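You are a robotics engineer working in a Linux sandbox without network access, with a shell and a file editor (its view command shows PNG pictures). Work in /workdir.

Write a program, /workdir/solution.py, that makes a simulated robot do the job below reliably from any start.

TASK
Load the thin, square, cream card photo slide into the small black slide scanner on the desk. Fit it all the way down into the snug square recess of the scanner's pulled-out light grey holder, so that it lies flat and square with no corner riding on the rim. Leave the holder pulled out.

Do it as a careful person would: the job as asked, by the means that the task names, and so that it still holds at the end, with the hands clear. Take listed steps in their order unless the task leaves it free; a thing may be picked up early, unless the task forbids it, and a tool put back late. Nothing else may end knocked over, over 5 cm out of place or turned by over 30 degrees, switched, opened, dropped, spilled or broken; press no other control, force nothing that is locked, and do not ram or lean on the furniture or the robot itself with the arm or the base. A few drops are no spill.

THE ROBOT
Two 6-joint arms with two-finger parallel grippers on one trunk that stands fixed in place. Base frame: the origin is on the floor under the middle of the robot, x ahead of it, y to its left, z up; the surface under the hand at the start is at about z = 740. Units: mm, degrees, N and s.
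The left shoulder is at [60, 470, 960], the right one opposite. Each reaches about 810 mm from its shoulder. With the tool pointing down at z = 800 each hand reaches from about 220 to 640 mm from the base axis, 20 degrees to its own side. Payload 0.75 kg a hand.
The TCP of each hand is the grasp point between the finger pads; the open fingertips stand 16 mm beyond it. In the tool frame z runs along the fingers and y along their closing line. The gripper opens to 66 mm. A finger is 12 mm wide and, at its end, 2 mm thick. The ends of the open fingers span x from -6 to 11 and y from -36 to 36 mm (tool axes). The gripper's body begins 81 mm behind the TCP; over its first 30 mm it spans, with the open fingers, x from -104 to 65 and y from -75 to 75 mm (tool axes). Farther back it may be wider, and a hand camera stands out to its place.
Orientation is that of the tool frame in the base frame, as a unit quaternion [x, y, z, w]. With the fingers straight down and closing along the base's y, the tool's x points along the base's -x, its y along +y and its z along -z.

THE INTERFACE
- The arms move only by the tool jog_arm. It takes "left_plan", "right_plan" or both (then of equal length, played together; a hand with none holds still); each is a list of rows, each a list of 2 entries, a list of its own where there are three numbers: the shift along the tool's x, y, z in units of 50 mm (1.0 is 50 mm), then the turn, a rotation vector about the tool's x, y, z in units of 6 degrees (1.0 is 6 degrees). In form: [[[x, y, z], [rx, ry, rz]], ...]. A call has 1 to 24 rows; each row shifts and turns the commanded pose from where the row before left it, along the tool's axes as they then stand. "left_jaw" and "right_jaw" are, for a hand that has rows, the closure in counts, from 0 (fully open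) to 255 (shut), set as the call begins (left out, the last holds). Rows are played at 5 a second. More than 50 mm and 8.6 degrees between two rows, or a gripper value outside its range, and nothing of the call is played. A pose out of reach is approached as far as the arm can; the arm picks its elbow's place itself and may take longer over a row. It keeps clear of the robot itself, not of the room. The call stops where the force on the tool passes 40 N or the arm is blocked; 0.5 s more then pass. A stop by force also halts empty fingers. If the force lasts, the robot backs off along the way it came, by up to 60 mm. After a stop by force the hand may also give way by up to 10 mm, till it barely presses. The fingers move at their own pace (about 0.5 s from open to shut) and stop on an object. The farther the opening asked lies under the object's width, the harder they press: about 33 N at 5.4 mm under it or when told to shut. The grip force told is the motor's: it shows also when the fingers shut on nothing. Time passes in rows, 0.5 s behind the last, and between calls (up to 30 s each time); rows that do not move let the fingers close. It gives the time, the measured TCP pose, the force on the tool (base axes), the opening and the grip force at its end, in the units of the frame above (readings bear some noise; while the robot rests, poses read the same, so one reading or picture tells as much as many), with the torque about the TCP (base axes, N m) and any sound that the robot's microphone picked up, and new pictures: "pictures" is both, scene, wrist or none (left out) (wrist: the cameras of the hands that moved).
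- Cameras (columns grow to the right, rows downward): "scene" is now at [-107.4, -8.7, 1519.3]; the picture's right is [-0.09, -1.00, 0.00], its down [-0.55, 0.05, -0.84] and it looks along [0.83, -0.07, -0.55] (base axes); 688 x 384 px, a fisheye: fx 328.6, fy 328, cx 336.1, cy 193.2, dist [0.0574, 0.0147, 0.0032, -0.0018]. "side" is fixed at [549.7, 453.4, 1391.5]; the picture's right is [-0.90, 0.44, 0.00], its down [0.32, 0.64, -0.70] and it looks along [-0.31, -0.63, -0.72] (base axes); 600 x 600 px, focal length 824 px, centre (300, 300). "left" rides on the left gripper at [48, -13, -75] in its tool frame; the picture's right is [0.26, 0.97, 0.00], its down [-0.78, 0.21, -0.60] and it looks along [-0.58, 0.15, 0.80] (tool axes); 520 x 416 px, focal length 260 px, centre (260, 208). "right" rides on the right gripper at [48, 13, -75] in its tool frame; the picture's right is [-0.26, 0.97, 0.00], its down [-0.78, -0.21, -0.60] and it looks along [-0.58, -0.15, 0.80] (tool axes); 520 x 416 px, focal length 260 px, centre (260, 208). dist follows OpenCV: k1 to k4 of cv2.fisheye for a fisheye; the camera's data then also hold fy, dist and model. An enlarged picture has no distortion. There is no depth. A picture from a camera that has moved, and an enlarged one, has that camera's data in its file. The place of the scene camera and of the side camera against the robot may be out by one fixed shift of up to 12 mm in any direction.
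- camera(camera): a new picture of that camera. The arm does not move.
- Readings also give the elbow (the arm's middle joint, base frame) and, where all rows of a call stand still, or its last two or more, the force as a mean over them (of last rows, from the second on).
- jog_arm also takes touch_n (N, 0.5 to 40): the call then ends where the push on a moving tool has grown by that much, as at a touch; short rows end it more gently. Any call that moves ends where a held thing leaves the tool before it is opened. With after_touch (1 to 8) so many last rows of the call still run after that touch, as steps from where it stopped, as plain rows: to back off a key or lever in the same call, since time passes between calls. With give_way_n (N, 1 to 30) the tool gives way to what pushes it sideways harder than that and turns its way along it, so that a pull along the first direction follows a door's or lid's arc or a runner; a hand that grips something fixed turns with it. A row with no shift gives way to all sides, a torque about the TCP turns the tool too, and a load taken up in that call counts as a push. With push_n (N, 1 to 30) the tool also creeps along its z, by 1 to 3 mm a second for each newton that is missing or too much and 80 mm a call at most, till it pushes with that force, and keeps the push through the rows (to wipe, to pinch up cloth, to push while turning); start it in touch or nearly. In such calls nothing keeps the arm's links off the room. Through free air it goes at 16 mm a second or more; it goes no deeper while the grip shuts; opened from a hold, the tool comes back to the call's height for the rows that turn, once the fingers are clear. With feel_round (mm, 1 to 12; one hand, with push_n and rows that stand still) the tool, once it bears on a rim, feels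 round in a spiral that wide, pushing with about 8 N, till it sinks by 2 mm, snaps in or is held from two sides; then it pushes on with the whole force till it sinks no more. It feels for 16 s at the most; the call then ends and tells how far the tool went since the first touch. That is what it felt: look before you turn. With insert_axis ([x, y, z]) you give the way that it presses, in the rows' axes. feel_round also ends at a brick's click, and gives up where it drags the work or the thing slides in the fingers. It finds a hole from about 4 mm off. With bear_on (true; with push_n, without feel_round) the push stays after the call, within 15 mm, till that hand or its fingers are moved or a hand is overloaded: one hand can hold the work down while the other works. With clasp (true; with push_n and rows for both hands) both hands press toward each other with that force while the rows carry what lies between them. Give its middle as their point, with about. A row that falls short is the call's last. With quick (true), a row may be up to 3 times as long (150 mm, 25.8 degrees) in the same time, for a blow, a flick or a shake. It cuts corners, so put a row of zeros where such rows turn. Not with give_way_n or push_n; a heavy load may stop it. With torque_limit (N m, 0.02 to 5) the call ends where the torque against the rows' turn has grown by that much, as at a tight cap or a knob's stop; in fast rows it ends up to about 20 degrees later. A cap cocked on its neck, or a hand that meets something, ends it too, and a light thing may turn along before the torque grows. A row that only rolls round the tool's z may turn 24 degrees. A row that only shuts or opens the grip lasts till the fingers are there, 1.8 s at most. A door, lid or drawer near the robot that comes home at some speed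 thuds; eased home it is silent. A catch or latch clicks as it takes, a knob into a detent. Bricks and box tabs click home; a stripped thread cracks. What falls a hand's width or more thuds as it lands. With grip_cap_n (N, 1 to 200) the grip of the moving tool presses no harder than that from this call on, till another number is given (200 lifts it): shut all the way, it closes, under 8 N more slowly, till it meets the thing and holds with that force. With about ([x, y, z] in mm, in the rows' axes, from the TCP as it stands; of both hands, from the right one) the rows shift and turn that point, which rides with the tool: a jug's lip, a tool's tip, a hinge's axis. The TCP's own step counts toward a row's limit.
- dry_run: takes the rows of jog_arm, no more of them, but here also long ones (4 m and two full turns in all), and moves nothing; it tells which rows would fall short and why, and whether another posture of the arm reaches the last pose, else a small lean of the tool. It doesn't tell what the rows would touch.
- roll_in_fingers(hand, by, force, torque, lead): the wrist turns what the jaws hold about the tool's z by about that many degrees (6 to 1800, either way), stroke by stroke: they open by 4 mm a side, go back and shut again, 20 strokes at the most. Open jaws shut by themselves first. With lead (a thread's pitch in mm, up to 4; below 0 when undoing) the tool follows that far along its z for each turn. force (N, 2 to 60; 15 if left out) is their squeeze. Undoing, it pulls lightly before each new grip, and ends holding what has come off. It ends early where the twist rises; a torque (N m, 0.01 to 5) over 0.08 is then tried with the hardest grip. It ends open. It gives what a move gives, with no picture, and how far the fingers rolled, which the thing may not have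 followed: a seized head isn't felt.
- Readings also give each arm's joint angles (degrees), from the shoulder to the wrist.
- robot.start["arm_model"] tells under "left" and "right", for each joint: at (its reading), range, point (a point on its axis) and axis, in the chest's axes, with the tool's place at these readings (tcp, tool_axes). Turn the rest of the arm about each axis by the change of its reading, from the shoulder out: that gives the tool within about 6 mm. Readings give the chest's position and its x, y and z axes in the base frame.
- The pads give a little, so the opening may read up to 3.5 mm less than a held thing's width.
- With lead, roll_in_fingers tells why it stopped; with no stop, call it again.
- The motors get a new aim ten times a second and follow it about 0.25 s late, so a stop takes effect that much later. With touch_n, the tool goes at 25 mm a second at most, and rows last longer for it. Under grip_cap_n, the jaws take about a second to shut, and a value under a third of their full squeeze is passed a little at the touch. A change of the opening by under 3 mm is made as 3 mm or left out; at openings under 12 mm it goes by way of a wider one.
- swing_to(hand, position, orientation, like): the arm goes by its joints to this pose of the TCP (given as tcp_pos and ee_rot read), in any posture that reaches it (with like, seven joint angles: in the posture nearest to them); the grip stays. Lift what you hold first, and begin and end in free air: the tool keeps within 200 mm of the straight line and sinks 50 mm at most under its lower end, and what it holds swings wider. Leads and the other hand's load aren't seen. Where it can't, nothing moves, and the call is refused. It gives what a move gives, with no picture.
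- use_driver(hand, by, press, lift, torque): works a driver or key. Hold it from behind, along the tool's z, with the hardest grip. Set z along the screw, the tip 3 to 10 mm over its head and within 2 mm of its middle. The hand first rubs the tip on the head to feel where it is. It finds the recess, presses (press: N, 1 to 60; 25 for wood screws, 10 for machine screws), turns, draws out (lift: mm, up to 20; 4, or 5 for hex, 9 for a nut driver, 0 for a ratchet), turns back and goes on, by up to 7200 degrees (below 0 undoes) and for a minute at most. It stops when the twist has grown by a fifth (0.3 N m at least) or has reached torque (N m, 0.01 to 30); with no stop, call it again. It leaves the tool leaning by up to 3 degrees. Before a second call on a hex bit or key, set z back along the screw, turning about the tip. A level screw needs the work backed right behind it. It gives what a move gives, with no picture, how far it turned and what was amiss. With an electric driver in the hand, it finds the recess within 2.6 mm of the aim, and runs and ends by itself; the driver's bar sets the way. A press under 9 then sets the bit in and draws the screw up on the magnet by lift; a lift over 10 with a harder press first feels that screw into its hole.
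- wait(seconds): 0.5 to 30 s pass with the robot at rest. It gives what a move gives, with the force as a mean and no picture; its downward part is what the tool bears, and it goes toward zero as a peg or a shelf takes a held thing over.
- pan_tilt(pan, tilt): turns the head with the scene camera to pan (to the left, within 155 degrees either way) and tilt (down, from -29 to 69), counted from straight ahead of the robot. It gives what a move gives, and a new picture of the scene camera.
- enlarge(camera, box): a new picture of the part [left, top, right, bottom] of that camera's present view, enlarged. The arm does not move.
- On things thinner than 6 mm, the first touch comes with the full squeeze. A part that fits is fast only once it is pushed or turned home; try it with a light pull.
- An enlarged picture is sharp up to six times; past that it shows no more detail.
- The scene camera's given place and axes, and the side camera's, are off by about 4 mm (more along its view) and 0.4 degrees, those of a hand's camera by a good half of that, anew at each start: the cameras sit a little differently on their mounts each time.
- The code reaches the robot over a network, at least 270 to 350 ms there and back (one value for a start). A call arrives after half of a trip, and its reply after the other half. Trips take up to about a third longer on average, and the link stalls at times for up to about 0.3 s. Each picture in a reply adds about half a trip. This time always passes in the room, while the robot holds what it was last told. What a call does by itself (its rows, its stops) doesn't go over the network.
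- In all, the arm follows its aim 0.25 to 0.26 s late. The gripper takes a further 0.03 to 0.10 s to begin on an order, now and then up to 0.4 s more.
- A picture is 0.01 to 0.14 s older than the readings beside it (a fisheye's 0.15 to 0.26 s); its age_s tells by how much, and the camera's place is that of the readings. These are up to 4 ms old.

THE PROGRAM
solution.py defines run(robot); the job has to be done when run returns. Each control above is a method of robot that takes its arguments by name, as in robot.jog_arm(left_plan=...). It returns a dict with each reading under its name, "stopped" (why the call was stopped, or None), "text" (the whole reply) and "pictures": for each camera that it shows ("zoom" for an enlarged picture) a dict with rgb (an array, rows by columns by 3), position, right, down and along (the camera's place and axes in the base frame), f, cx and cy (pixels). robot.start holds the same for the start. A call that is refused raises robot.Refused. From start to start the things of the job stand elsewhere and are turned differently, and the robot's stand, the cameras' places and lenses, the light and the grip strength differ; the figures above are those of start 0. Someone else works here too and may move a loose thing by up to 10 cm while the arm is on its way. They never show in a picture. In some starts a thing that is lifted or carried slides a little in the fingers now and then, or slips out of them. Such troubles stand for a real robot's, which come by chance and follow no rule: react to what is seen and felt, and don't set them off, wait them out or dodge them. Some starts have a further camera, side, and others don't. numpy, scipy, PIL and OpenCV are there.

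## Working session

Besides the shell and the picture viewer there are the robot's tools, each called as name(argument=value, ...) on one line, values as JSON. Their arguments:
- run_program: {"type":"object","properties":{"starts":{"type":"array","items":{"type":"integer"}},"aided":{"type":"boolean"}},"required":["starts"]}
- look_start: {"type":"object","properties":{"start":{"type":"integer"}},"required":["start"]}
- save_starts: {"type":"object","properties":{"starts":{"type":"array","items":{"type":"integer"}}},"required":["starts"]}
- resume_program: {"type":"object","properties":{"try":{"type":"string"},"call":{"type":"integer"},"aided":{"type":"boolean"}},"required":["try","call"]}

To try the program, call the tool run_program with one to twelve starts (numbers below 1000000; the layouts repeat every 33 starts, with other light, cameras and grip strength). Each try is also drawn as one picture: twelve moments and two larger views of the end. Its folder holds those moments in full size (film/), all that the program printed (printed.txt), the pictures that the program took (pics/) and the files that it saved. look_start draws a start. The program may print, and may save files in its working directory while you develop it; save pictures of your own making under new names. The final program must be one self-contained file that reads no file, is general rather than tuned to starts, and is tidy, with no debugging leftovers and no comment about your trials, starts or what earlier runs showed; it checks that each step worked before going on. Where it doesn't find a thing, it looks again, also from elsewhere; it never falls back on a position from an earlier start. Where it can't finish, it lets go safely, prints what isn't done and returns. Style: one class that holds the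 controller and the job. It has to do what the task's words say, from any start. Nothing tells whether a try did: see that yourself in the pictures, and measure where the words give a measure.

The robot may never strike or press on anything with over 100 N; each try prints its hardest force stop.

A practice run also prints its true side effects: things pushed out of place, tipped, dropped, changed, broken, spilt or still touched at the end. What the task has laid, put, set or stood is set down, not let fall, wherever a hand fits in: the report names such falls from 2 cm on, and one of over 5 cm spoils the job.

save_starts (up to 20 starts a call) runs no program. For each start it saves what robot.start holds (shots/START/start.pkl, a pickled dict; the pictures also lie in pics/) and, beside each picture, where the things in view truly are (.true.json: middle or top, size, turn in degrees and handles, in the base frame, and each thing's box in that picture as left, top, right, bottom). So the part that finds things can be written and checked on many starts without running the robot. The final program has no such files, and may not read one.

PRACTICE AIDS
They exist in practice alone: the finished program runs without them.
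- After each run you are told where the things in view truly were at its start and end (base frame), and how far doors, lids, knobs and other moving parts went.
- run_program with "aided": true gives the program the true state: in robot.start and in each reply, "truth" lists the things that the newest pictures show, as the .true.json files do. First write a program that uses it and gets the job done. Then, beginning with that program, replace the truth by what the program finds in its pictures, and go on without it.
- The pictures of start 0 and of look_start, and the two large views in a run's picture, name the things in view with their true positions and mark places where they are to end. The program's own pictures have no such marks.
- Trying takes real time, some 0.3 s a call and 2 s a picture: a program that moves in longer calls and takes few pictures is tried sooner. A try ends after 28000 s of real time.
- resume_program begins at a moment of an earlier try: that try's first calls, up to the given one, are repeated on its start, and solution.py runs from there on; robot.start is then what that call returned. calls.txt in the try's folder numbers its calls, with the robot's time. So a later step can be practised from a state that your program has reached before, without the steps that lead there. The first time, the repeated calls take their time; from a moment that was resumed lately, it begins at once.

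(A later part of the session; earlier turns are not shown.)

```bash
cd /workdir && wc -l core.py && sed -n 1,420p core.py
```

```text
1201 core.py
"""Loads the photo slide into the recess of the slide scanner's pulled-out holder.

A pose is the vector (x, y, z, yaw, pitch, roll) in mm and degrees.  A hand's pose is that of the
middle between its fingertips; with all angles zero the fingers point down and close along y.
"""
from itertools import chain, product
from types import SimpleNamespace

import cv2
import numpy as np
from scipy.ndimage import gaussian_filter1d, map_coordinates
from scipy.spatial.transform import Rotation

HANDS = ("left", "right")
JOINTS = [0, 1, 3, 4, 5, 6]               # the six of the seven readings that move
DOWN = np.diag([-1.0, 1.0, -1.0])         # tool axes of a hand that points down
TIP = np.array([3.7, 0.0, 16.0])          # middle of the fingertips in the tool frame
OPEN = 66.0
# Degrees by which a joint's command has to lead, against friction and sag, to turn it down (row 0) or up (row 1).
LEAD = np.array([[-0.11, -0.25, -0.68, -0.2, -0.26, -0.18], [0.11, 0.45, 0.09, 0.05, 0.1, 0.2]])
SHOULDER_LEAD = np.array([4.72e-3, 1.46e-3])    # what each mm of reach takes off the shoulder's lead
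PLATE_FRONT, PLATE_TOP = 184.0, 830.0     # the plate that bears the arms, with a margin
BULGES = np.array([[x, side * y, z] for side in (-1, 1) for x, y, z in (   # the hand's corners that meet it first
    (-44, 28, 84), (-44, 28, 104), (-15, 71, 90), (-15, 71, 116), (15, 71, 90), (70, 50, 100), (70, 50, 130))])
DESK_Z = 740.0
TRAVEL_Z = DESK_Z + 160.0                 # fingertips this high pass over the scanner
SLIDE_HALF, SLIDE_THICK = 25.0, 2.8
MOUNT_SPOTS = [(x, y) for x in (-19, -11, 0, 11, 19) for y in (-19, -15, 0, 15, 19)    # off the film
               if abs(x) > 17 or y]
SQUEEZE = 14.0                            # N, light enough for the slide's card mount
LEANS = (10, 2, 18, -6, 26, -14, 34, -22, 41)   # degrees by which the fingers may point forward, the best first
MOST_STEPS = 24
GREY, WARM = 0, 1                         # channels in which edges are sought: brightness, red less blue

# The holder's frame has its origin in the middle of the tray and x towards the scanner.
TRAY_HEIGHT = 23.0                        # of that origin above the desk
RECESS = np.array([32.0, 29.0])           # half sizes
FLOOR_Z, RIM_Z, TAB_Z = 0.4, 4.5, 7.1
SCANNER_BOX = ((40, -55, -23), (150, 55, 92))
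HOLDER_BOXES = np.array([((-38, -36, -5), (38, 36, RIM_Z)), ((-74, -21, -4), (-36, 21, TAB_Z))])
TAB_WIDTH = 41.0
STOW = 72.0                               # how far the holder is pushed in to bare the desk below it


class SlideLoader:
    """The arm controller, the vision and the job."""

    def __init__(self, robot):
        self.robot = robot
        self.now = robot.start
        self.arms = {hand: self.make_arm(hand) for hand in HANDS}
        self.holder_parts = [self.rounded_box(-38.1, 38.1, 36.0, -3.9, 3.9, 11.0, 2.5),
                             self.rounded_box(-73.3, -36.4, 20.7, -3.0, 7.1, 3.9, 3.8)]
        self.slide = SimpleNamespace(name="slide", outline=self.slide_outline, height=SLIDE_THICK,
                                     box=(-25, 25, 25), turns=(0, 90, 180, 270), reversed_edge=0.5)
        self.holder = SimpleNamespace(name="holder", outline=self.holder_outline, height=TRAY_HEIGHT,
                                      box=(-74, 38, 36), turns=(0,), reversed_edge=0.0)
        self.hull = np.vstack([self.finger_points(OPEN), BULGES])
        self.troubled = False              # whether the last action went wrong
        self.loader = None                 # the hand that reaches the holder
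        self.lean = None                   # by how much its fingers have to point forward there
        self.holder_pose = None
        self.holder_out = None             # its pose as it was found, pulled out
        self.holder_skew = None
        self.holder_in_doubt = True
        self.stowed = 0.0                  # how far it has been pushed in on purpose
        self.clutter = np.zeros((0, 2))    # places on the desk that are not bare
        self.hint = None                   # where the slide was last known to be
        self.seat = None                   # its pose in the holder's frame, if it was last seen on the holder
        self.start_views = [self.make_view(picture, name if name in HANDS else None)
                            for name, picture in robot.start["pictures"].items()]

    # ------------------------------------------------------------------ geometry

    @staticmethod
    def turn(axis_angle):
        return cv2.Rodrigues(np.asarray(axis_angle, float))[0]

    @staticmethod
    def rotvec(matrix):
        return Rotation.from_matrix(matrix).as_rotvec()

    @staticmethod
    def axes(pose):
        return Rotation.from_euler("ZYX", pose[3:], degrees=True).as_matrix()

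    @staticmethod
    def as_pose(position, axes):
        return np.r_[position, Rotation.from_matrix(axes).as_euler("ZYX", degrees=True)]

    @staticmethod
    def wrap(angle, period=360.0):
        return (angle + period / 2) % period - period / 2

    def place(self, pose, points):
        """Points given in the frame of a pose, in the base frame."""
        return np.asarray(points, float) @ self.axes(pose).T + pose[:3]

    def compose(self, pose, local):
        return self.as_pose(self.place(pose, local[:3]), self.axes(pose) @ self.axes(local))

    def relative(self, pose, other):
        axes = self.axes(pose)
        return self.as_pose((other[:3] - pose[:3]) @ axes, axes.T @ self.axes(other))

    def squared(self, slide, yaw=0.0):
        """The slide's pose with its frame turned by the quarter turns that bring it nearest to a yaw."""
        return self.compose(slide, np.array([0, 0, 0, 90.0 * round((yaw - slide[3]) / 90), 0, 0]))

    @staticmethod
    def rounded_box(x0, x1, half_y, z0, z1, corner, edge):
        """Surface points of a box with rounded corners and edges."""
        around, up = np.meshgrid(np.radians(np.linspace(0, 90, 6)), np.radians(np.linspace(-90, 90, 10)))
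        radius = corner - edge + edge * np.cos(up)
        z = np.where(up > 0, z1 - edge, z0 + edge) + edge * np.sin(up)
        quarters = [np.stack([x + sx * radius * np.cos(around), sy * (half_y - corner + radius * np.sin(around)), z], -1)
                    for x, sx in ((x0 + corner, -1), (x1 - corner, 1)) for sy in (-1, 1)]
        return np.reshape(quarters, (-1, 3))

    # ------------------------------------------------------------------ kinematics

    def make_arm(self, hand):
        start = self.robot.start
        model = start["arm_model"][hand]
        chest_axes, chest = np.array(start["chest axes"]).T, np.array(start["chest position"])
        axis = np.array(model["axis"])[JOINTS] @ chest_axes.T
        tcp, tool = self.read_tool(hand)
        picture = start["pictures"].get(hand) or self.robot.camera(camera=hand)["pictures"][hand]
        return SimpleNamespace(
            zero=np.array(model["at"])[JOINTS], limits=np.array(model["range"])[JOINTS],
            point=np.array(model["point"])[JOINTS] @ chest_axes.T + chest,
            axis=axis / np.linalg.norm(axis, axis=1)[:, None],
            tcp=chest_axes @ model["tcp"] + chest,
            tool=Rotation.from_matrix(chest_axes @ np.array(model["tool_axes"]).T).as_matrix(),
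            command=(tcp, tool), calibrated=False, parked=False,
            held=None,                     # the slide's pose in the hand's frame while it is held
            bare_spot=None,                # where that slide can be laid down if something goes wrong
            skew=np.eye(3),                # turns the tool's axes as read into the true ones
            told_mount=(picture["position"] - tcp) @ tool, mount=(picture["position"] - tcp) @ tool,
            mount_axes=tool.T @ self.picture_axes(picture),
            size=picture["rgb"].shape[1::-1], lens=(picture["f"], picture["cx"], picture["cy"]))

    def forward(self, hand, angles):
        """TCP, tool axes and Jacobian at these joint angles."""
        arm = self.arms[hand]
        axes, shift, joint_axes, joint_points = np.eye(3), np.zeros(3), [], []
        for axis, point, angle in zip(arm.axis, arm.point, np.radians(angles - arm.zero)):
            joint_axes.append(axes @ axis)
            joint_points.append(axes @ point + shift)
            step = self.turn(axis * angle)
            shift, axes = shift + axes @ (point - step @ point), axes @ step
        tcp = axes @ arm.tcp + shift
        jacobian = np.vstack([np.cross(joint_axes, tcp - np.array(joint_points)).T, np.transpose(joint_axes)])
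        return tcp, axes @ arm.tool, jacobian

    def inverse(self, hand, tcp, tool, seed):
        """Joint angles near the seed for this TCP and these tool axes, or None."""
        angles = np.array(seed, float)
        for _ in range(40):
            at, axes, jacobian = self.forward(hand, angles)
            step = np.degrees(np.linalg.lstsq(jacobian, np.r_[tcp - at, self.rotvec(tool @ axes.T)], rcond=None)[0])
            size = np.abs(step).max()
            angles += step * min(1.0, 15.0 / (size + 1e-9))
            if size < 1e-3:
                return angles
        return None

    def read_tool(self, hand):
        return np.array(self.now[hand + "_tcp_pos"]), Rotation.from_quat(self.now[hand + "_ee_rot"]).as_matrix()

    def read_joints(self, hand):
        told = np.array(self.now[hand + "_joint angles"])[JOINTS]
        fine = self.inverse(hand, *self.read_tool(hand), told)
        return told if fine is None else fine

    def hand_pose(self, hand, tool=None):
        tcp, axes = tool or self.read_tool(hand)
        axes = self.arms[hand].skew @ axes
        return self.as_pose(tcp + axes @ TIP, axes @ DOWN)

    def tool_for(self, hand, pose):
        """The TCP and tool axes that are read when the hand has this pose."""
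        axes = self.axes(pose) @ DOWN
        return pose[:3] - axes @ TIP, self.arms[hand].skew.T @ axes

    def joints_for(self, hand, pose, seed=None, least_elbow=22.0):
        """Joint angles for a hand pose, or None where it is out of reach."""
        arm = self.arms[hand]
        tcp, tool = self.tool_for(hand, pose)
        _, shoulder, elbow, _, wrist, _ = arm.point
        if (np.linalg.norm(tcp + tool @ arm.tool.T @ (wrist - arm.tcp) - shoulder)
                > np.linalg.norm(elbow - shoulder) + np.linalg.norm(wrist - elbow)):
            return None
        if seed is None:
            out = tcp - arm.point[0]
            heading = np.degrees(np.arctan2(out[1], out[0]))
            seed = [heading * arm.axis[0][2], 25.0, 85.0, 0.0, 70.0, self.wrap(heading - pose[3]) * arm.axis[0][2]]
        angles = self.inverse(hand, tcp, tool, seed)
        if angles is None or angles[2] < least_elbow:
            return None
        return angles if np.all((angles > arm.limits[:, 0] + 4) & (angles < arm.limits[:, 1] - 2)) else None

    # ------------------------------------------------------------------ motion

    def swing(self, hand, pose):
        """A move through free air that also makes the commanded pose known."""
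        tcp, tool = self.tool_for(hand, pose)
        self.now = self.robot.swing_to(hand=hand, position=tcp.tolist(),
                                       orientation=Rotation.from_matrix(tool).as_quat().tolist())
        self.arms[hand].command, self.arms[hand].parked = (tcp, tool), False

    def play(self, hand, targets, rest=2, **options):
        """Sends commanded tool poses as rows, followed by some rows of rest."""
        arm = self.arms[hand]
        rows, arm.parked = [], False
        for tcp, tool in targets:
            parts = int(max(np.linalg.norm(tcp - arm.command[0]) / 48,
                            np.degrees(np.linalg.norm(self.rotvec(arm.command[1].T @ tool))) / 8.3)) + 1
            for left in range(parts, 0, -1):
                at, axes = arm.command
                shift, twist = (tcp - at) @ axes / left, self.rotvec(axes.T @ tool) / left
                rows.append([(shift / 50).tolist(), (np.degrees(twist) / 6).tolist()])
                arm.command = (at + axes @ shift, axes @ self.turn(twist))
        rows += [[[0, 0, 0], [0, 0, 0]]] * rest
        for first in range(0, len(rows), 24):
            self.now = self.robot.jog_arm(**{hand + "_plan": rows[first:first + 24]}, **options)
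            trouble = self.now["stopped"] or next((key for key in self.now if "out of reach" in key), None)
            if trouble:
                arm.command = self.resting_command(hand)
                raise RuntimeError(trouble)

    def leads(self, hand, angles):
        leads = LEAD.copy()
        leads[:, 1] -= SHOULDER_LEAD * abs(self.forward(hand, angles)[2][2, 1])
        return leads

    def resting_command(self, hand):
        """The commanded tool pose under which the arm stays where it is without bearing on anything."""
        angles = self.read_joints(hand)
        return self.forward(hand, angles + self.leads(hand, angles).mean(axis=0))[:2]

    def move(self, hand, *poses, pace=25.0, leeway=12.0):
        """Moves along straight lines at a pace in mm a row, leading each joint by its friction and sag."""
        at, angles = self.hand_pose(hand), self.read_joints(hand)
        lead = self.inverse(hand, *self.arms[hand].command, angles) - angles
        targets = []
        for pose in poses:
            change = np.r_[pose[:3] - at[:3], self.wrap(pose[3:] - at[3:])]
            steps = int(max(np.linalg.norm(change[:3]) / pace, np.abs(change[3:]).max() / min(6.0, pace / 3))) + 1
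            for share in np.arange(1, steps + 1) / steps:
                ahead = self.joints_for(hand, at + share * change, angles, least_elbow=14.0)
                if ahead is None:
                    raise RuntimeError(f"the {hand} hand cannot reach {np.round(pose)}")
                down, up = self.leads(hand, ahead)
                lead, angles = np.select([ahead < angles - 0.01, ahead > angles + 0.01], [down, up], lead), ahead
                targets.append(self.forward(hand, angles + lead)[:2])
            at = pose
        self.play(hand, targets)
        if np.linalg.norm(self.hand_pose(hand)[:3] - at[:3]) > leeway:
            raise RuntimeError(f"the {hand} hand did not get to {np.round(at)}")

    def touch_down(self, hand, pose, doubt):
        """Lowers the hand until the soft arm stays behind on what it should meet at a pose, within a doubt (mm)."""
        aim = pose - [0, 0, 4.0, 0, 0, 0]
        self.move(hand, aim, pace=4.0, leeway=doubt + 10.0)
        while self.hand_pose(hand)[2] - aim[2] < 3.0:
            aim[2] -= 3.0
            if aim[2] < pose[2] - doubt - 4.0:
                raise RuntimeError(f"the {hand} hand met nothing where it should have")
            tcp, tool = self.arms[hand].command
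            self.play(hand, [(tcp - [0, 0, 3.0], tool)])

    def set_jaw(self, hand, opening, rest=5):
        closure = int(np.clip(round(255 * (1 - opening / OPEN)), 0, 255))
        self.play(hand, [self.resting_command(hand)], rest=rest, grip_cap_n=SQUEEZE, **{hand + "_jaw": closure})

    def grips_slide(self, hand):
        return abs(self.now[hand + "_grip_width"] - 2 * SLIDE_HALF) < 2.5 and self.now[hand + "_gripper_force"] > 1.5

    def rise(self, hand):
        """Takes the hand straight up to where it can pass over the scanner."""
        tcp, tool = self.read_tool(hand)
        arm = self.arms[hand]
        if tcp[2] < TRAVEL_Z - 20:
            start, axes = arm.command
            lift = np.array([0, 0, TRAVEL_Z + 25 - tcp[2]])
            inward = (arm.point[0] - tcp) * [0.04, 0.04, 0]
            self.play(hand, [(start + share * lift + share ** 3 * inward, axes) for share in np.linspace(0.1, 1, 10)])

    def travel(self, hand, pose):
        """Takes an empty hand over everything on the desk to a high pose, with the other hand out of the way."""
        self.park(HANDS[1 - HANDS.index(hand)])
        self.rise(hand)
        self.swing(hand, pose)

    def park(self, hand):
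        arm = self.arms[hand]
        if not arm.parked:
            self.rise(hand)
            self.swing(hand, np.array([340.0, 0.8 * arm.point[0][1], 990.0, 0, 0, 0]))
            arm.parked = True

    # ------------------------------------------------------------------ pictures

    @staticmethod
    def picture_axes(picture):
        return Rotation.from_matrix(np.transpose([picture["right"], picture["down"], picture["along"]])).as_matrix()

    def make_view(self, picture, hand=None):
        """A picture with its camera; a hand's camera is placed by what is known of that hand's errors."""
        view = SimpleNamespace(rgb=picture["rgb"], position=np.array(picture["position"], float),
                               axes=self.picture_axes(picture), dist=picture.get("dist"), hand=hand,
                               focal=np.array([picture["f"], picture.get("fy", picture["f"])]),
                               centre=np.array([picture["cx"], picture["cy"]]) - 0.5)
        colour = view.rgb.astype(np.float32)
        view.channels = (cv2.GaussianBlur(colour.mean(axis=2), (0, 0), 0.7),
                         cv2.GaussianBlur(colour[..., 0] - colour[..., 2], (0, 0), 1.0))
        view.hidden = np.zeros(colour.shape[:2], np.uint8)
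        if hand:
            arm = self.arms[hand]
            tool = view.axes @ arm.mount_axes.T
            view.tool = (view.position - tool @ arm.told_mount, tool)
            view.pose = self.hand_pose(hand, view.tool)
            view.position, view.axes = view.tool[0] + arm.skew @ tool @ arm.mount, arm.skew @ view.axes
            view.opening = self.now[hand + "_grip_width"]
            for side in (-1, 1):
                self.hide(view, self.place(view.pose, self.finger_corners(side, view.opening, 60.0, 1.5)))
        return view

    def hide(self, view, points):
        hull = cv2.convexHull(np.round(self.project(view, points)).astype(np.int32))
        cv2.fillConvexPoly(view.hidden, hull, 1)

    def hide_holder(self, view, holder):
        """Marks the part of a view in which the holder covers the desk."""
        for low, high in self.holder_boxes():
            corners = self.place(holder, list(product(*zip(low - 2, high + 2))))
            if np.all((corners - view.position) @ view.axes[:, 2] > 30):
                self.hide(view, corners)

    @staticmethod
    def project(view, points):
        local = (np.asarray(points, float) - view.position) @ view.axes
        flat = local[..., :2] / np.maximum(local[..., 2:], 1.0)
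        if view.dist is not None:
            radius = np.linalg.norm(flat, axis=-1, keepdims=True) + 1e-9
            angle = np.arctan(radius)
            flat = flat / radius * angle * np.polyval([*view.dist[::-1], 1.0], angle ** 2)
        return flat * view.focal + view.centre

    def wide_view(self, hand):
        return self.make_view(self.robot.camera(camera=hand)["pictures"][hand], hand)

    def close_up(self, hand, points):
        """An enlarged view of the part of the hand camera's picture that shows these points."""
        arm = self.arms[hand]
        tcp, tool = self.read_tool(hand)
        tool = arm.skew @ tool
        camera = SimpleNamespace(position=tcp + tool @ arm.mount, axes=tool @ arm.mount_axes, dist=None,
                                 focal=arm.lens[0], centre=np.array(arm.lens[1:]))
        pixels, size = self.project(camera, points), np.array(arm.size)
        low, high = np.clip(pixels.min(axis=0), 0, size), np.clip(pixels.max(axis=0), 0, size)
        span = size * np.clip(((high - low) / size).max(), 0.25, 1.0)
        corner = np.clip((low + high - span) / 2, 0, size - span)
        box = [int(v) for v in np.r_[corner, corner + span]]
        return self.make_view(self.robot.enlarge(camera=hand, box=box)["pictures"]["zoom"], hand)

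    # ------------------------------------------------------------------ outlines
    # An outline gives points in the frame of a thing, the normals in the picture that lead from them
    # to the brighter (or warmer) side, the channel of each and its weight in a fit.

    @staticmethod
    def finger_corners(side, opening, length, margin=0.0):
        """Corners of the wedge of one finger in the hand's frame."""
        return np.array([[x * (4.65 + margin + 0.21 * up), side * (opening / 2 + out), up - margin]
                         for up in (0.0, length) for x in (-1, 1) for out in (-margin, 2.7 + margin + 0.41 * up)])

    def lines_outline(self, view, pose, lines):
        """The outline made of straight lines: (start, end, way to the bright side, points, channel, weight)."""
        parts = []
        for start, end, bright, count, channel, weight in lines:
            first, last, aside = self.project(view, self.place(pose, [start, end, np.add(start, bright)]))
            normal = np.array([last[1] - first[1], first[0] - last[0]]) / (np.linalg.norm(last - first) + 1e-9)
            parts.append((np.linspace(start, end, count), np.tile(normal * np.sign(normal @ (aside - first)), (count, 1)),
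                          np.full(count, channel), np.full(count, weight)))
        return [np.concatenate(column) for column in zip(*parts)]

    def fingers_outline(self, view, pose):
        lines = []
        for side in (-1, 1):
            corners = self.finger_corners(side, view.opening, 20.0)
            for a, b, bright in ((1, 5, (-1, side, -1)), (0, 2, (0, 0, -1)), (2, 6, (1, -side, 0))):
                inset = 0.12 * (corners[b] - corners[a])
                lines.append((corners[a] + inset, corners[b] - inset, bright, 14, GREY, 1.0))
        return self.lines_outline(view, pose, lines)

    def slide_outline(self, view, pose):
        """The mount's edges and those of the blue part of its picture, about the middle of the upper face."""
        camera = (view.position - pose[:3]) @ self.axes(pose)
        lines = [((-15, -11.25, 0), (15, -11.25, 0), (0, -1, 0), 18, WARM, 1.0),
                 ((-15, -0.7, 0), (3, -0.7, 0), (0, -1, 0), 10, WARM, 0.3),
                 ((-16.9, -10, 0), (-16.9, 4.5, 0), (-1, 0, 0), 12, WARM, 1.0),
                 ((16.9, -10, 0), (16.9, 4.5, 0), (1, 0, 0), 12, WARM, 1.0)]
        for out in np.array([[1.0, 0, 0], [0, 1.0, 0], [-1.0, 0, 0], [0, -1.0, 0]]):
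            # Where a side face shows, either of its two edges may be the stronger one.
            side_shows = camera @ out > SLIDE_HALF + 0.1 * camera[2]
            middle = out * SLIDE_HALF - [0, 0, SLIDE_THICK / 2 if side_shows else 0.4]
            along = 22.5 * np.cross([0, 0, 1.0], out)
            lines.append((middle - along, middle + along, -out, 24, GREY, 0.15 if side_shows else 1.0))
        return self.lines_outline(view, pose, lines)

    def holder_outline(self, view, pose):
        """The silhouette of the tray and its tab."""
        hulls = []
        for part in self.holder_parts:
            pixels = self.project(view, self.place(pose, part)).astype(np.float32)
            order = cv2.convexHull(pixels, returnPoints=False)[:, 0]
            order = np.r_[order, order[0]]
            hulls.append((part[order], pixels[order]))
        points, normals = [], []
```

```bash
cd /workdir && sed -n 420,820p core.py
```

```text
        points, normals = [], []
        for (corners, pixels), (_, other) in zip(hulls, hulls[::-1]):
            length = np.r_[0, np.cumsum(np.linalg.norm(np.diff(corners[:, :2], axis=0), axis=1) + 1e-6)]
            gap = 0.02 * np.ptp(other, axis=0).max()
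            for along in np.arange(0, length[-1], 1.8):
                i = np.searchsorted(length, along, "right") - 1
                share = (along - length[i]) / (length[i + 1] - length[i])
                step = pixels[i + 1] - pixels[i]
                if cv2.pointPolygonTest(other, (pixels[i] + share * step).tolist(), True) < -gap:
                    points.append(corners[i] + share * (corners[i + 1] - corners[i]))
                    normals.append(np.array([-step[1], step[0]]) / (np.linalg.norm(step) + 1e-9))
        return np.reshape(points, (-1, 3)), np.reshape(normals, (-1, 2)), np.full(len(points), GREY), np.ones(len(points))

    # ------------------------------------------------------------------ measuring

    @staticmethod
    def visible(view, pixels):
        height, width = view.hidden.shape
        column, row = np.round(pixels[..., 0]).astype(int), np.round(pixels[..., 1]).astype(int)
        inside = (column >= 2) & (column < width - 2) & (row >= 2) & (row < height - 2)
        return inside & (view.hidden[np.clip(row, 0, height - 1), np.clip(column, 0, width - 1)] == 0)

    @staticmethod
    def sample(image, pixels):
        return map_coordinates(image, [pixels[..., 1], pixels[..., 0]], order=1, mode="nearest")

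    def fit(self, view, outline, guess, spread, reaches=(3.5, 2.0, 1.2, 0.9), reversed_edge=0.0):
        """Fits an outline to the edges of a view, looking for them within ever smaller reaches (mm).

        The pose is held near the guess by the spread of each of its parts.  The result tells which share
        of the outline is in sight, which share of that lies on an edge, and the same for its coloured edges.
        """
        pose, spread = np.array(guess, float), np.asarray(spread, float)
        scale = view.focal[0] / max((pose[:3] - view.position) @ view.axes[:, 2], 30.0)
        noise = max(0.2 * scale, 0.4)
        for reach in reaches:
            points, normals, channels, weights = outline(view, pose)
            width = max(reach * scale, 2.0)
            offsets = np.linspace(-width, width, int(8 * width) + 1)
            across = self.project(view, self.place(pose, points))[:, None] + offsets[:, None] * normals[:, None]
            seen = self.visible(view, across[:, [0, len(offsets) // 2, -1]]).all(axis=1)
            if seen.sum() < 15:
                return SimpleNamespace(pose=pose, seen=0.0, support=0.0, colour=0.0)
            points, normals, channels, weights, across = (a[seen] for a in (points, normals, channels, weights, across))
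            along = 1.5 * normals[:, None, ::-1] * [1, -1]
            profile = np.choose(channels[:, None], [np.mean([self.sample(image, across + k * along) for k in (-1, 0, 1)], 0)
                                                    for image in view.channels])
            rise = 4 * gaussian_filter1d(profile, 3.0, axis=1, order=1, mode="nearest")
            rise = np.maximum(rise, -reversed_edge * (channels[:, None] == GREY) * rise)
            best = (rise * np.exp(-0.5 * (offsets / width) ** 2)).argmax(axis=1)
            rows = np.arange(len(best))
            edges, trust = across[rows, best], np.clip((rise[rows, best] - 1.0) / 2.0, 0.0, 1.0)

            def misses(at):
                return np.sum((self.project(view, self.place(at, points)) - edges) * normals, axis=1)

            slopes = np.transpose([(misses(pose + 0.01 * e) - misses(pose)) / 0.01 for e in np.eye(6)])
            for cutoff in np.geomspace(max(width / 2, noise), max(width / 5, noise), 5):
                miss, cutoffs = misses(pose), cutoff / np.sqrt(weights)
                weight = trust / (1 + (miss / cutoffs) ** 2) ** 2 / (3 * cutoffs) ** 2
                pose -= np.linalg.solve(slopes.T * weight @ slopes + np.diag(spread ** -2.0),
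                                        slopes.T * weight @ miss + (pose - guess) / spread ** 2)
        good = (np.abs(misses(pose)) < 2 * noise / np.sqrt(weights)) & (trust > 0.4)
        colour = good[channels == WARM].mean() if np.sum(channels == WARM) > 7 else 1.0
        return SimpleNamespace(pose=pose, seen=seen.mean(), support=good.mean(), colour=colour)

    def from_above(self, view, image, z, middle, half, cell):
        """An image of a view redrawn on a level plane, and where that plane is in sight."""
        steps = np.arange(-half, half + 1) * cell
        x, y = np.meshgrid(middle[0] + steps, middle[1] + steps)
        pixels = self.project(view, np.stack([x, y, np.full_like(x, z)], -1)).astype(np.float32)
        scale = view.focal[0] / np.linalg.norm(np.r_[middle[:2], z] - view.position)
        smooth = cv2.GaussianBlur(image, (0, 0), max(0.4 * cell * scale, 0.3))
        flat = cv2.remap(smooth, pixels[..., 0], pixels[..., 1], cv2.INTER_LINEAR, borderMode=cv2.BORDER_REPLICATE)
        return flat, cv2.erode(self.visible(view, pixels).astype(np.uint8), np.ones((3, 3))) > 0

    def match(self, view, thing, middle, radius, yaws, cell, count=1):
        """Scores and flat poses, within a radius of a point, at which an outline best lies on a view's edges."""
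        inner, half = int(radius / cell), int((radius + 85) / cell)
        slopes = []
        for image, faint in zip(view.channels, (2.0, 1.0)):
            flat, seen = self.from_above(view, image, middle[2], middle, half, cell)
            slope = np.stack(np.gradient(cv2.GaussianBlur(flat, (0, 0), 1.0))[::-1], -1)
            slopes.append(slope * (seen / (np.linalg.norm(slope, axis=-1) + faint))[..., None])
        agreement = {}
        for sector in range(24):
            way = np.array([np.cos(sector * np.pi / 12), np.sin(sector * np.pi / 12)], np.float32)
            for channel, slope in enumerate(slopes):
                lead = slope @ way
                agreement[channel, sector] = np.maximum(lead, -0.5 * thing.reversed_edge * lead) if channel == GREY else lead
        above = SimpleNamespace(position=np.array([0, 0, 2000.0]), axes=DOWN @ np.diag([-1.0, -1, 1]), dist=None,
                                focal=2000.0, centre=np.zeros(2))
        points, normals, channels, _ = (a[::2] for a in thing.outline(above, np.zeros(6)))
        bearings = np.degrees(np.arctan2(-normals[:, 1], normals[:, 0]))
        scores = []
        for yaw in yaws:
            corners = np.round(points @ self.turn([0, 0, np.radians(yaw)]).T / cell).astype(int) + half - inner
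            sectors = np.round((bearings + yaw) / 15).astype(int) % 24
            scores.append(sum(agreement[channel, sector][row:row + 2 * inner + 1, column:column + 2 * inner + 1]
                              for (column, row, _), channel, sector in zip(corners, channels, sectors)))
        best_yaw, score = np.argmax(scores, axis=0), np.max(scores, axis=0) / len(points)
        found = []
        for _ in range(count):
            row, column = np.unravel_index(score.argmax(), score.shape)
            spot = middle[:2] + (np.array([column, row]) - inner) * cell
            found.append((score[row, column], np.r_[spot, middle[2], self.wrap(yaws[best_yaw[row, column]]), 0, 0]))
            cv2.circle(score, (int(column), int(row)), int(min(25, radius / 3) / cell), -1.0, -1)
        return found

    def spot(self, view, thing, middle, radius):
        """Places where a thing may be in a wide view, however it is turned, each with a score."""
        found = []
        for score, guess in self.match(view, thing, np.r_[middle[:2], DESK_Z + thing.height], radius,
                                       np.arange(0, 360, 6), 3.0, count=3):
            if score > 0.3:
                result = self.fit(view, thing.outline, guess, [15, 15, 15, 8, 3, 3], (6.0, 4.0, 2.5, 1.5))
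                if result.seen > 0.35 and result.support > 0.6:
                    found.append((score * result.support, result.pose))
        return sorted(found, key=lambda entry: -entry[0])

    def locate(self, view, thing, guess, slack, tilt, twist=15, least_seen=0.22):
        """The fit of a thing expected within a slack (mm), a tilt and a twist (degrees) of a guess, or None."""
        yaws = np.add.outer(thing.turns, guess[3] + np.arange(-twist, twist + 1, 3)).ravel()
        spread = [10, 10, min(slack, 15), 10, tilt, tilt]
        results = []
        for _, start in self.match(view, thing, guess[:3], slack, yaws, 1.5, count=2) + [(0, guess)]:
            result = self.fit(view, thing.outline, start, spread, reversed_edge=thing.reversed_edge)
            if result.support < 0.85:
                again = self.fit(view, thing.outline, start, spread, (8.0, 5.0, 3.5, 2.0, 1.2, 0.9), thing.reversed_edge)
                result = max(result, again, key=lambda r: r.support * r.seen)
            if result.seen > least_seen and result.support > 0.6 and result.colour > 0.3:
                results.append(result)
                if result.support > 0.85:
                    break
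        return max(results, key=lambda r: r.support, default=None)

    def footprint(self, thing, pose, margin):
        x0, x1, half_y = thing.box
        return self.place(pose, [[x, y, 0] for x in (x0 - margin, x1 + margin) for y in (-half_y - margin, half_y + margin)])

    def level(self, view, pose):
        """Corrects the hand's skew by a thing that is known to lie level, and gives that thing's true pose."""
        fix = self.turn(np.cross(self.axes(pose)[:, 2], [0, 0, 1.0]))
        self.arms[view.hand].skew = fix @ self.arms[view.hand].skew
        wrist = view.tool[0]
        view.position, view.axes = wrist + fix @ (view.position - wrist), fix @ view.axes
        view.pose = self.hand_pose(view.hand, view.tool)
        return self.as_pose(wrist + fix @ (pose[:3] - wrist), fix @ self.axes(pose)) * [1, 1, 1, 1, 0, 0]

    def measure(self, hand, thing, guess, slack, tilt, twist=15, below=None):
        """The pose of a thing that lies level, perhaps partly below the holder, from an enlarged view; or None."""
        view = self.close_up(hand, self.footprint(thing, guess, slack))
        if below is not None:
            self.hide_holder(view, below)
        result = self.locate(view, thing, guess, slack, tilt, twist)
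        return None if result is None else self.level(view, result.pose)

    def calibrate(self, hand):
        """Finds where the hand's camera sits against the open fingertips, unless that is known."""
        arm = self.arms[hand]
        if arm.calibrated or self.now[hand + "_grip_width"] < OPEN - 2:
            return
        view = self.close_up(hand, self.place(self.hand_pose(hand), [[x, y, 0] for x in (-16, 16) for y in (-48, 48)]))
        view.hidden[:] = 0
        points, normals, _, _ = self.fingers_outline(view, view.pose)
        shifts = np.mgrid[-7.5:7.6:0.75, -7.5:7.6:0.75, -7.5:7.6:1.5].reshape(3, -1).T
        pixels = self.project(view, self.place(view.pose, points) + shifts[:, None])
        image, step = np.log(view.channels[GREY] + 10), 0.008 * view.focal[0] * normals
        contrast = np.minimum(self.sample(image, pixels + step) - self.sample(image, pixels - step), 0.4)
        guess = view.pose + np.r_[shifts[contrast.mean(axis=1).argmax()], 0, 0, 0]
        result = self.fit(view, self.fingers_outline, guess, [3, 3, 3, 1e-3, 1e-3, 1e-3], (1.5, 1.0, 0.7))
        if result.support > 0.75:
            arm.mount = arm.mount - (result.pose - view.pose)[:3] @ self.axes(view.pose) @ DOWN
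            arm.calibrated = True

    def note_clutter(self, view, slide):
        """Notes where, around the slide, a view shows something more colourful than the bare desk."""
        half, cell = 70, 5.0
        flat, seen = self.from_above(view, view.rgb.astype(np.float32), DESK_Z + 7, slide, half, cell)
        tint = flat / (flat.sum(axis=2, keepdims=True) + 60)
        tint -= tint.mean(axis=2, keepdims=True)
        rows, columns = np.nonzero(seen & (np.linalg.norm(tint - np.median(tint[seen], axis=0), axis=2) > 0.15))
        places = slide[:2] + (np.stack([columns, rows], 1) - half) * cell
        self.clutter = places[np.linalg.norm(places - slide[:2], axis=1) > 32]

    # ------------------------------------------------------------------ planning

    def above(self, thing, lean, back=0.0, lift=0.0, turn=0.0, short=0.0):
        """The hand's pose over a thing: short of it, lifted, turned, leaning and drawn back along the fingers."""
        pose = self.compose(thing, np.array([-short, 0, lift, turn, -lean, 0]))
        return self.compose(pose, np.array([0, 0, back, 0, 0, 0]))

    def meets_robot(self, hand, pose):
        """Whether the hand would meet the plate that bears the arms, or the foot of its own arm."""
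        tcp, tool = self.tool_for(hand, pose)
        x, _, z = np.vstack([self.place(pose, self.hull), tcp + (self.hull @ DOWN + TIP) @ tool.T]).T
        return np.min(x + 2.5 * np.maximum(z - PLATE_TOP, 0)) < PLATE_FRONT or self.stretch(hand, pose) < 190

    def stretch(self, hand, pose):
        return np.linalg.norm(pose[:2] - self.arms[hand].point[0][:2])

    def reach(self, hand, *poses):
        """How far the elbow stays bent at the worst of these poses; 0 if one is out of reach or locks the wrist."""
        elbows = []
        for pose in poses:
            angles = None if self.meets_robot(hand, pose) else self.joints_for(hand, pose)
            if angles is None or abs(angles[3]) > 135 or angles[4] < 12 or abs(angles[5]) > 160:
                return 0.0
            elbows.append(angles[2])
        return min(elbows)

    def stand_off(self, hand, pose, most):
        """The pose drawn back from the scanner by as much, up to a most (mm), as this hand can do."""
        for short in np.linspace(most, 0, 5):
            drawn_back = pose - np.r_[short * self.axes(self.holder_pose)[:, 0], 0, 0, 0]
            if self.reach(hand, drawn_back):
                break
        return drawn_back

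    def finger_points(self, opening):
        return np.vstack([np.linspace(*self.finger_corners(side, opening, 80.0).reshape(2, 4, 3), 17).reshape(-1, 3)
                          for side in (-1, 1)])

    def hand_points(self, opening, backs=(0,)):
        """Points on the parts of the hand that could meet something, in its frame, as it is drawn back by these."""
        plates = [np.mgrid[x0:x1:10j, -half:half:12j, z:z:1j].reshape(3, -1).T
                  for x0, x1, half, z in ((-30, 35, 75, 92), (30, 108, 35, 97), (-62, -30, 28, 78))]
        points = np.vstack([self.finger_points(opening), *plates])
        return np.vstack([points + [0, 0, back] for back in backs])

    def holder_boxes(self):
        return HOLDER_BOXES + [self.stowed, 0, 0]

    def clearance(self, points, holder, boxes=None):
        """The least distance of these points from the scanner and its holder, or from other boxes in its frame."""
        local = (points - holder[:3]) @ self.axes(holder)
        boxes = (SCANNER_BOX, *self.holder_boxes()) if boxes is None else boxes
        return min(np.linalg.norm(local - np.clip(local, *box), axis=-1).min() for box in boxes)

    def at_holder(self, slide):
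        """Whether the slide is up at the holder rather than on the desk."""
        return slide[2] > DESK_Z + 17 and self.clearance(slide[:3], self.holder_pose, HOLDER_BOXES) < 45

    def clutter_distance(self, points):
        if not len(self.clutter):
            return np.inf
        return np.linalg.norm(self.clutter[:, None] - np.atleast_2d(points)[:, :2], axis=-1).min()

    def best_approaches(self, hand, slide, holder, choices, opening, least_room, least_elbow):
        """Those choices (cost, aim, lean) by which this hand gets its fingertips to the slide, the best first.

        An aim is the pose, in the slide's frame, at which the fingertips are to arrive.  The fingers
        are fully open up to the last stretch, and then have the given opening.
        """
        backs = (0, 10, 20, 35, 45, 70, 100)
        body = np.vstack([self.hand_points(opening, backs[:4]), self.hand_points(OPEN, backs[4:])])
        boxes = [SCANNER_BOX] if self.at_holder(slide) else None
        options = []
        for cost, aim, lean in choices:
            pose = self.above(self.compose(slide, aim), lean, lift=-SLIDE_THICK)
            points = self.place(pose, body)
            room = min(self.clearance(points, holder, boxes), self.clutter_distance(points[body[:, 2] < 6]))
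            if room > least_room and abs(pose[3]) < 100:
                options.append((cost + abs(pose[3]) / 45 + max(0, 22 - room) / 3, pose, aim, lean))
        reachable = []
        for cost, pose, aim, lean in sorted(options, key=lambda option: option[0]):
            poses = pose + np.outer(backs, np.r_[self.axes(pose)[:, 2], 0, 0, 0])
            elbow = self.reach(hand, *poses)
            if elbow > least_elbow:
                cramped = any(self.meets_robot(hand, pose - [8, 0, 0, 0, 0, 0]) for pose in poses)
                reachable.append((cost + max(0, 55 - elbow) / 6 + 2 * cramped, aim, lean))
            if len(reachable) == 10:
                break
        return [option[1:] for option in sorted(reachable, key=lambda option: option[0])]

    def plan_grasp(self, hand, slide, holder, leans, least_elbow, opening=OPEN):
        """The best aim and lean with which this hand can pinch the slide and lift it straight up, or None."""
        face = self.place(slide, np.mgrid[-25:25:11j, -25:25:11j, 0:1].reshape(3, -1).T) * [1, 1, 0] + [0, 0, holder[2]]
        if not self.at_holder(slide) and self.clearance(face, holder) < 8:
            return None
        choices = [(abs(lean - leans[0]) / 8, np.array([0, 0, 0, turn, 0, 0.0]), lean)
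                   for turn in self.slide.turns for lean in leans]
        return next(iter(self.best_approaches(hand, slide, holder, choices, opening, 7, least_elbow)), None)

    def plan_drag(self, hand, slide, holder):
        """An aim and a lean for this hand's shut fingertips and a shift that takes the slide into the open, or None."""
        def freedom(shift):
            spot = slide + shift
            return min(self.clearance(spot[:3], holder, (SCANNER_BOX, *HOLDER_BOXES)), self.clutter_distance(spot),
                       spot[0] - PLATE_FRONT, 720 - self.stretch(hand, spot))

        ways = [np.array([np.cos(angle), np.sin(angle), 0, 0, 0, 0]) for angle in np.radians(np.arange(0, 360, 20))]
        shifts = sorted((60 * way for way in ways), key=lambda shift: -freedom(shift) - freedom(shift / 2))[:3]
        # The aim puts the lowest edge of the leaning fingertips on a spot of the mount.
        choices = [(abs(lean - LEANS[0]) / 8 + max(abs(x), abs(y)) / 1.2 + min(abs(x), abs(y)) / 8,
                    self.compose(np.array([x, y, 0, yaw - slide[3], 0, 0]), np.r_[4.0 * np.sign(lean), np.zeros(5)]), lean)
                   for x, y in MOUNT_SPOTS for yaw in (0, 40, -40, 80, -80) for lean in LEANS]
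        body = self.hand_points(0.0)
        for (aim, lean), shift in product(self.best_approaches(hand, slide, holder, choices, 0.0, 3, 24), shifts):
            path = self.above(self.compose(slide, aim), lean) + np.outer([0, 0.3, 0.6, 1], shift)
            room = [self.clearance(self.place(pose, body), holder) for pose in path]
            if min(room) > min(room[0] - 1, 15) and self.reach(hand, *path[1:]) > 24:
                return aim, lean, shift
        return None

    def plan_loading(self, hand, holder, least_elbow):
        """The best lean with which this hand reaches into the recess, or None."""
        for margin, lean in product((12, 0), (*range(12, 37, 3), 9, 6)):
            pose = self.above(holder, lean)
            if self.reach(hand, pose, pose + [-margin, 0, 20, 0, 0, 0]) > least_elbow:
                return lean
        return None

    def plan_shift(self, start, end):
        """The loading hand's poses on the holder's tab with the holder in by these two depths, or None."""
        ways = ([self.above(self.holder_pose, self.lean, short=short - depth) for depth in (start, end)]
                for short in (62, 54, 46))
        return next((way for way in ways if self.reach(self.loader, *way)), None)

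    def plan_staging(self, hand, slide, holder, lean):
        """A bare spot between the slide and the holder where this hand can lay it for the loading hand."""
        yaw = np.clip(holder[3], -15, 15)
        spots = [np.array([x, y, DESK_Z + SLIDE_THICK, yaw, 0, 0]) for x in range(240, 521, 15) for y in range(-300, 301, 15)]
        spots.sort(key=lambda spot: np.linalg.norm((spot - slide)[:2]) + 1.2 * np.linalg.norm((spot - holder)[:2]))
        body = self.hand_points(OPEN)
        for spot in spots:
            lay, take = (self.above(spot, angle, lift=-SLIDE_THICK) for angle in (lean, self.lean))
            if (self.relative(holder, spot)[0] < -50 and self.clutter_distance(spot) > 75
                    and min(self.clearance(self.place(pose, body), holder) for pose in (lay, take)) > 35
                    and self.reach(self.loader, take, take - [25, 0, 0, 0, 0, 0]) > 56
                    and self.reach(hand, lay, lay - [10, 0, 0, 0, 0, 0]) > 46):
                return spot
        raise RuntimeError("there is no spot that both hands reach")

    def plan_way(self, hand, start, end, held, holder):
        """Poses that take a hand with the slide low over the desk and round the scanner to an end pose, or None."""
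        start = np.r_[start[:2], max(start[2], end[2]), start[3:]]
        body = np.vstack([self.hand_points(2 * SLIDE_HALF), self.footprint(self.slide, held, 0)])
        offsets = (0, -40, 40, -80, 80, -130, 130)
        for x, y, upright in sorted(product(offsets, offsets, (0, 20)), key=lambda detour: np.dot(detour, detour)):
            middle = np.r_[(start + end)[:2] / 2 + [x, y], start[2] + upright / 2, (start + end)[3:] / 2 + [0, upright, 0]]
            path = np.vstack([np.linspace(start, middle, 8), np.linspace(middle, end, 8)[1:]])
            rooms = (([self.clearance(self.place(pose, body), holder, boxes) for pose in path], wanted)
                     for boxes, wanted in (([SCANNER_BOX], 15), (HOLDER_BOXES, 2)))
            if all(min(room) >= min(wanted, room[0] - 1, room[-1] - 1) for room, wanted in rooms) and self.reach(hand, *path[2:]):
                return start, middle, end
        return None

    def vantage(self, hand, place, yaw, lean):
        """A high pose from which this hand's camera looks at a place, if it can be with this yaw and lean; or None."""
        out = place[:2] - self.arms[hand].point[0][:2]
        heading = np.degrees(np.arctan2(out[1], out[0]))
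        lean = np.interp(place[0], [190, 240], [-24, max(lean, 8)])       # keeps the plate out of the way
        for yaw, lean in product((yaw, heading / 2, heading), (lean, lean + 8, lean - 8, 16, 24, 32, 40, -10)):
            pose = self.above(np.r_[place[:2], DESK_Z, yaw, 0, 0], lean, (TRAVEL_Z - DESK_Z) / np.cos(np.radians(lean)))
            if self.reach(hand, pose) > 36:
                return pose
        return None

    # ------------------------------------------------------------------ searching

    def survey(self, with_start):
        """Yields ever more views of the desk: those of the start, of the head, and of the hands from many places."""
        if with_start:
            yield self.start_views
        for hand in HANDS:
            self.park(hand)
        self.now = self.robot.pan_tilt(pan=0, tilt=52)
        scene = self.make_view(self.now["pictures"]["scene"])
        views = [scene]
        for y in (-170, 230):
            corners = self.project(scene, [[x, y + side, DESK_Z] for x in (180, 700) for side in (-260, 260)])
            box = np.clip([corners.min(axis=0), corners.max(axis=0)], 0, scene.hidden.shape[::-1])
            views.append(self.make_view(self.robot.enlarge(camera="scene", box=box.astype(int).ravel().tolist())["pictures"]["zoom"]))
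        yield views
        for x, lean in ((300.0, -22.0), (320.0, 0.0), (450.0, 8.0)):
            for hand, ys in (("left", (120, 280, 440)), ("right", (-20, -180, -340))):
                for y in ys:
                    pose = np.array([x, y, 940.0, 0, -lean, 0])
                    if self.reach(hand, pose) > 25:
                        self.travel(hand, pose)
                        yield [self.wide_view(hand)]

    def candidates(self, thing, with_start):
        """Yields places where a thing seems to be, the likeliest of each round of views first."""
        for views in self.survey(with_start):
            found = [entry for view in views for entry in self.spot(view, thing, np.array([420.0, 50.0]), 500)]
            tried = []
            for _, pose in sorted(found, key=lambda entry: -entry[0]):
                if len(tried) < 3 and all(np.linalg.norm((pose - other)[:2]) > 70 for other in tried):
                    tried.append(pose)
                    yield pose

    def find_holder(self):
        """Finds the holder, chooses the hand that is to load it and measures it with that hand."""
        known = [] if self.holder_pose is None else [self.holder_pose]
        for guess in chain(known, self.candidates(self.holder, with_start=not known)):
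            guess = guess * [1, 1, 0, 1, 0, 0] + [0, 0, DESK_Z + TRAY_HEIGHT, 0, 0, 0]
            hand = min(HANDS, key=lambda hand: self.stretch(hand, guess))
            lean = self.plan_loading(hand, guess, 30)
            if lean and self.visit_holder(hand, guess, lean):
```

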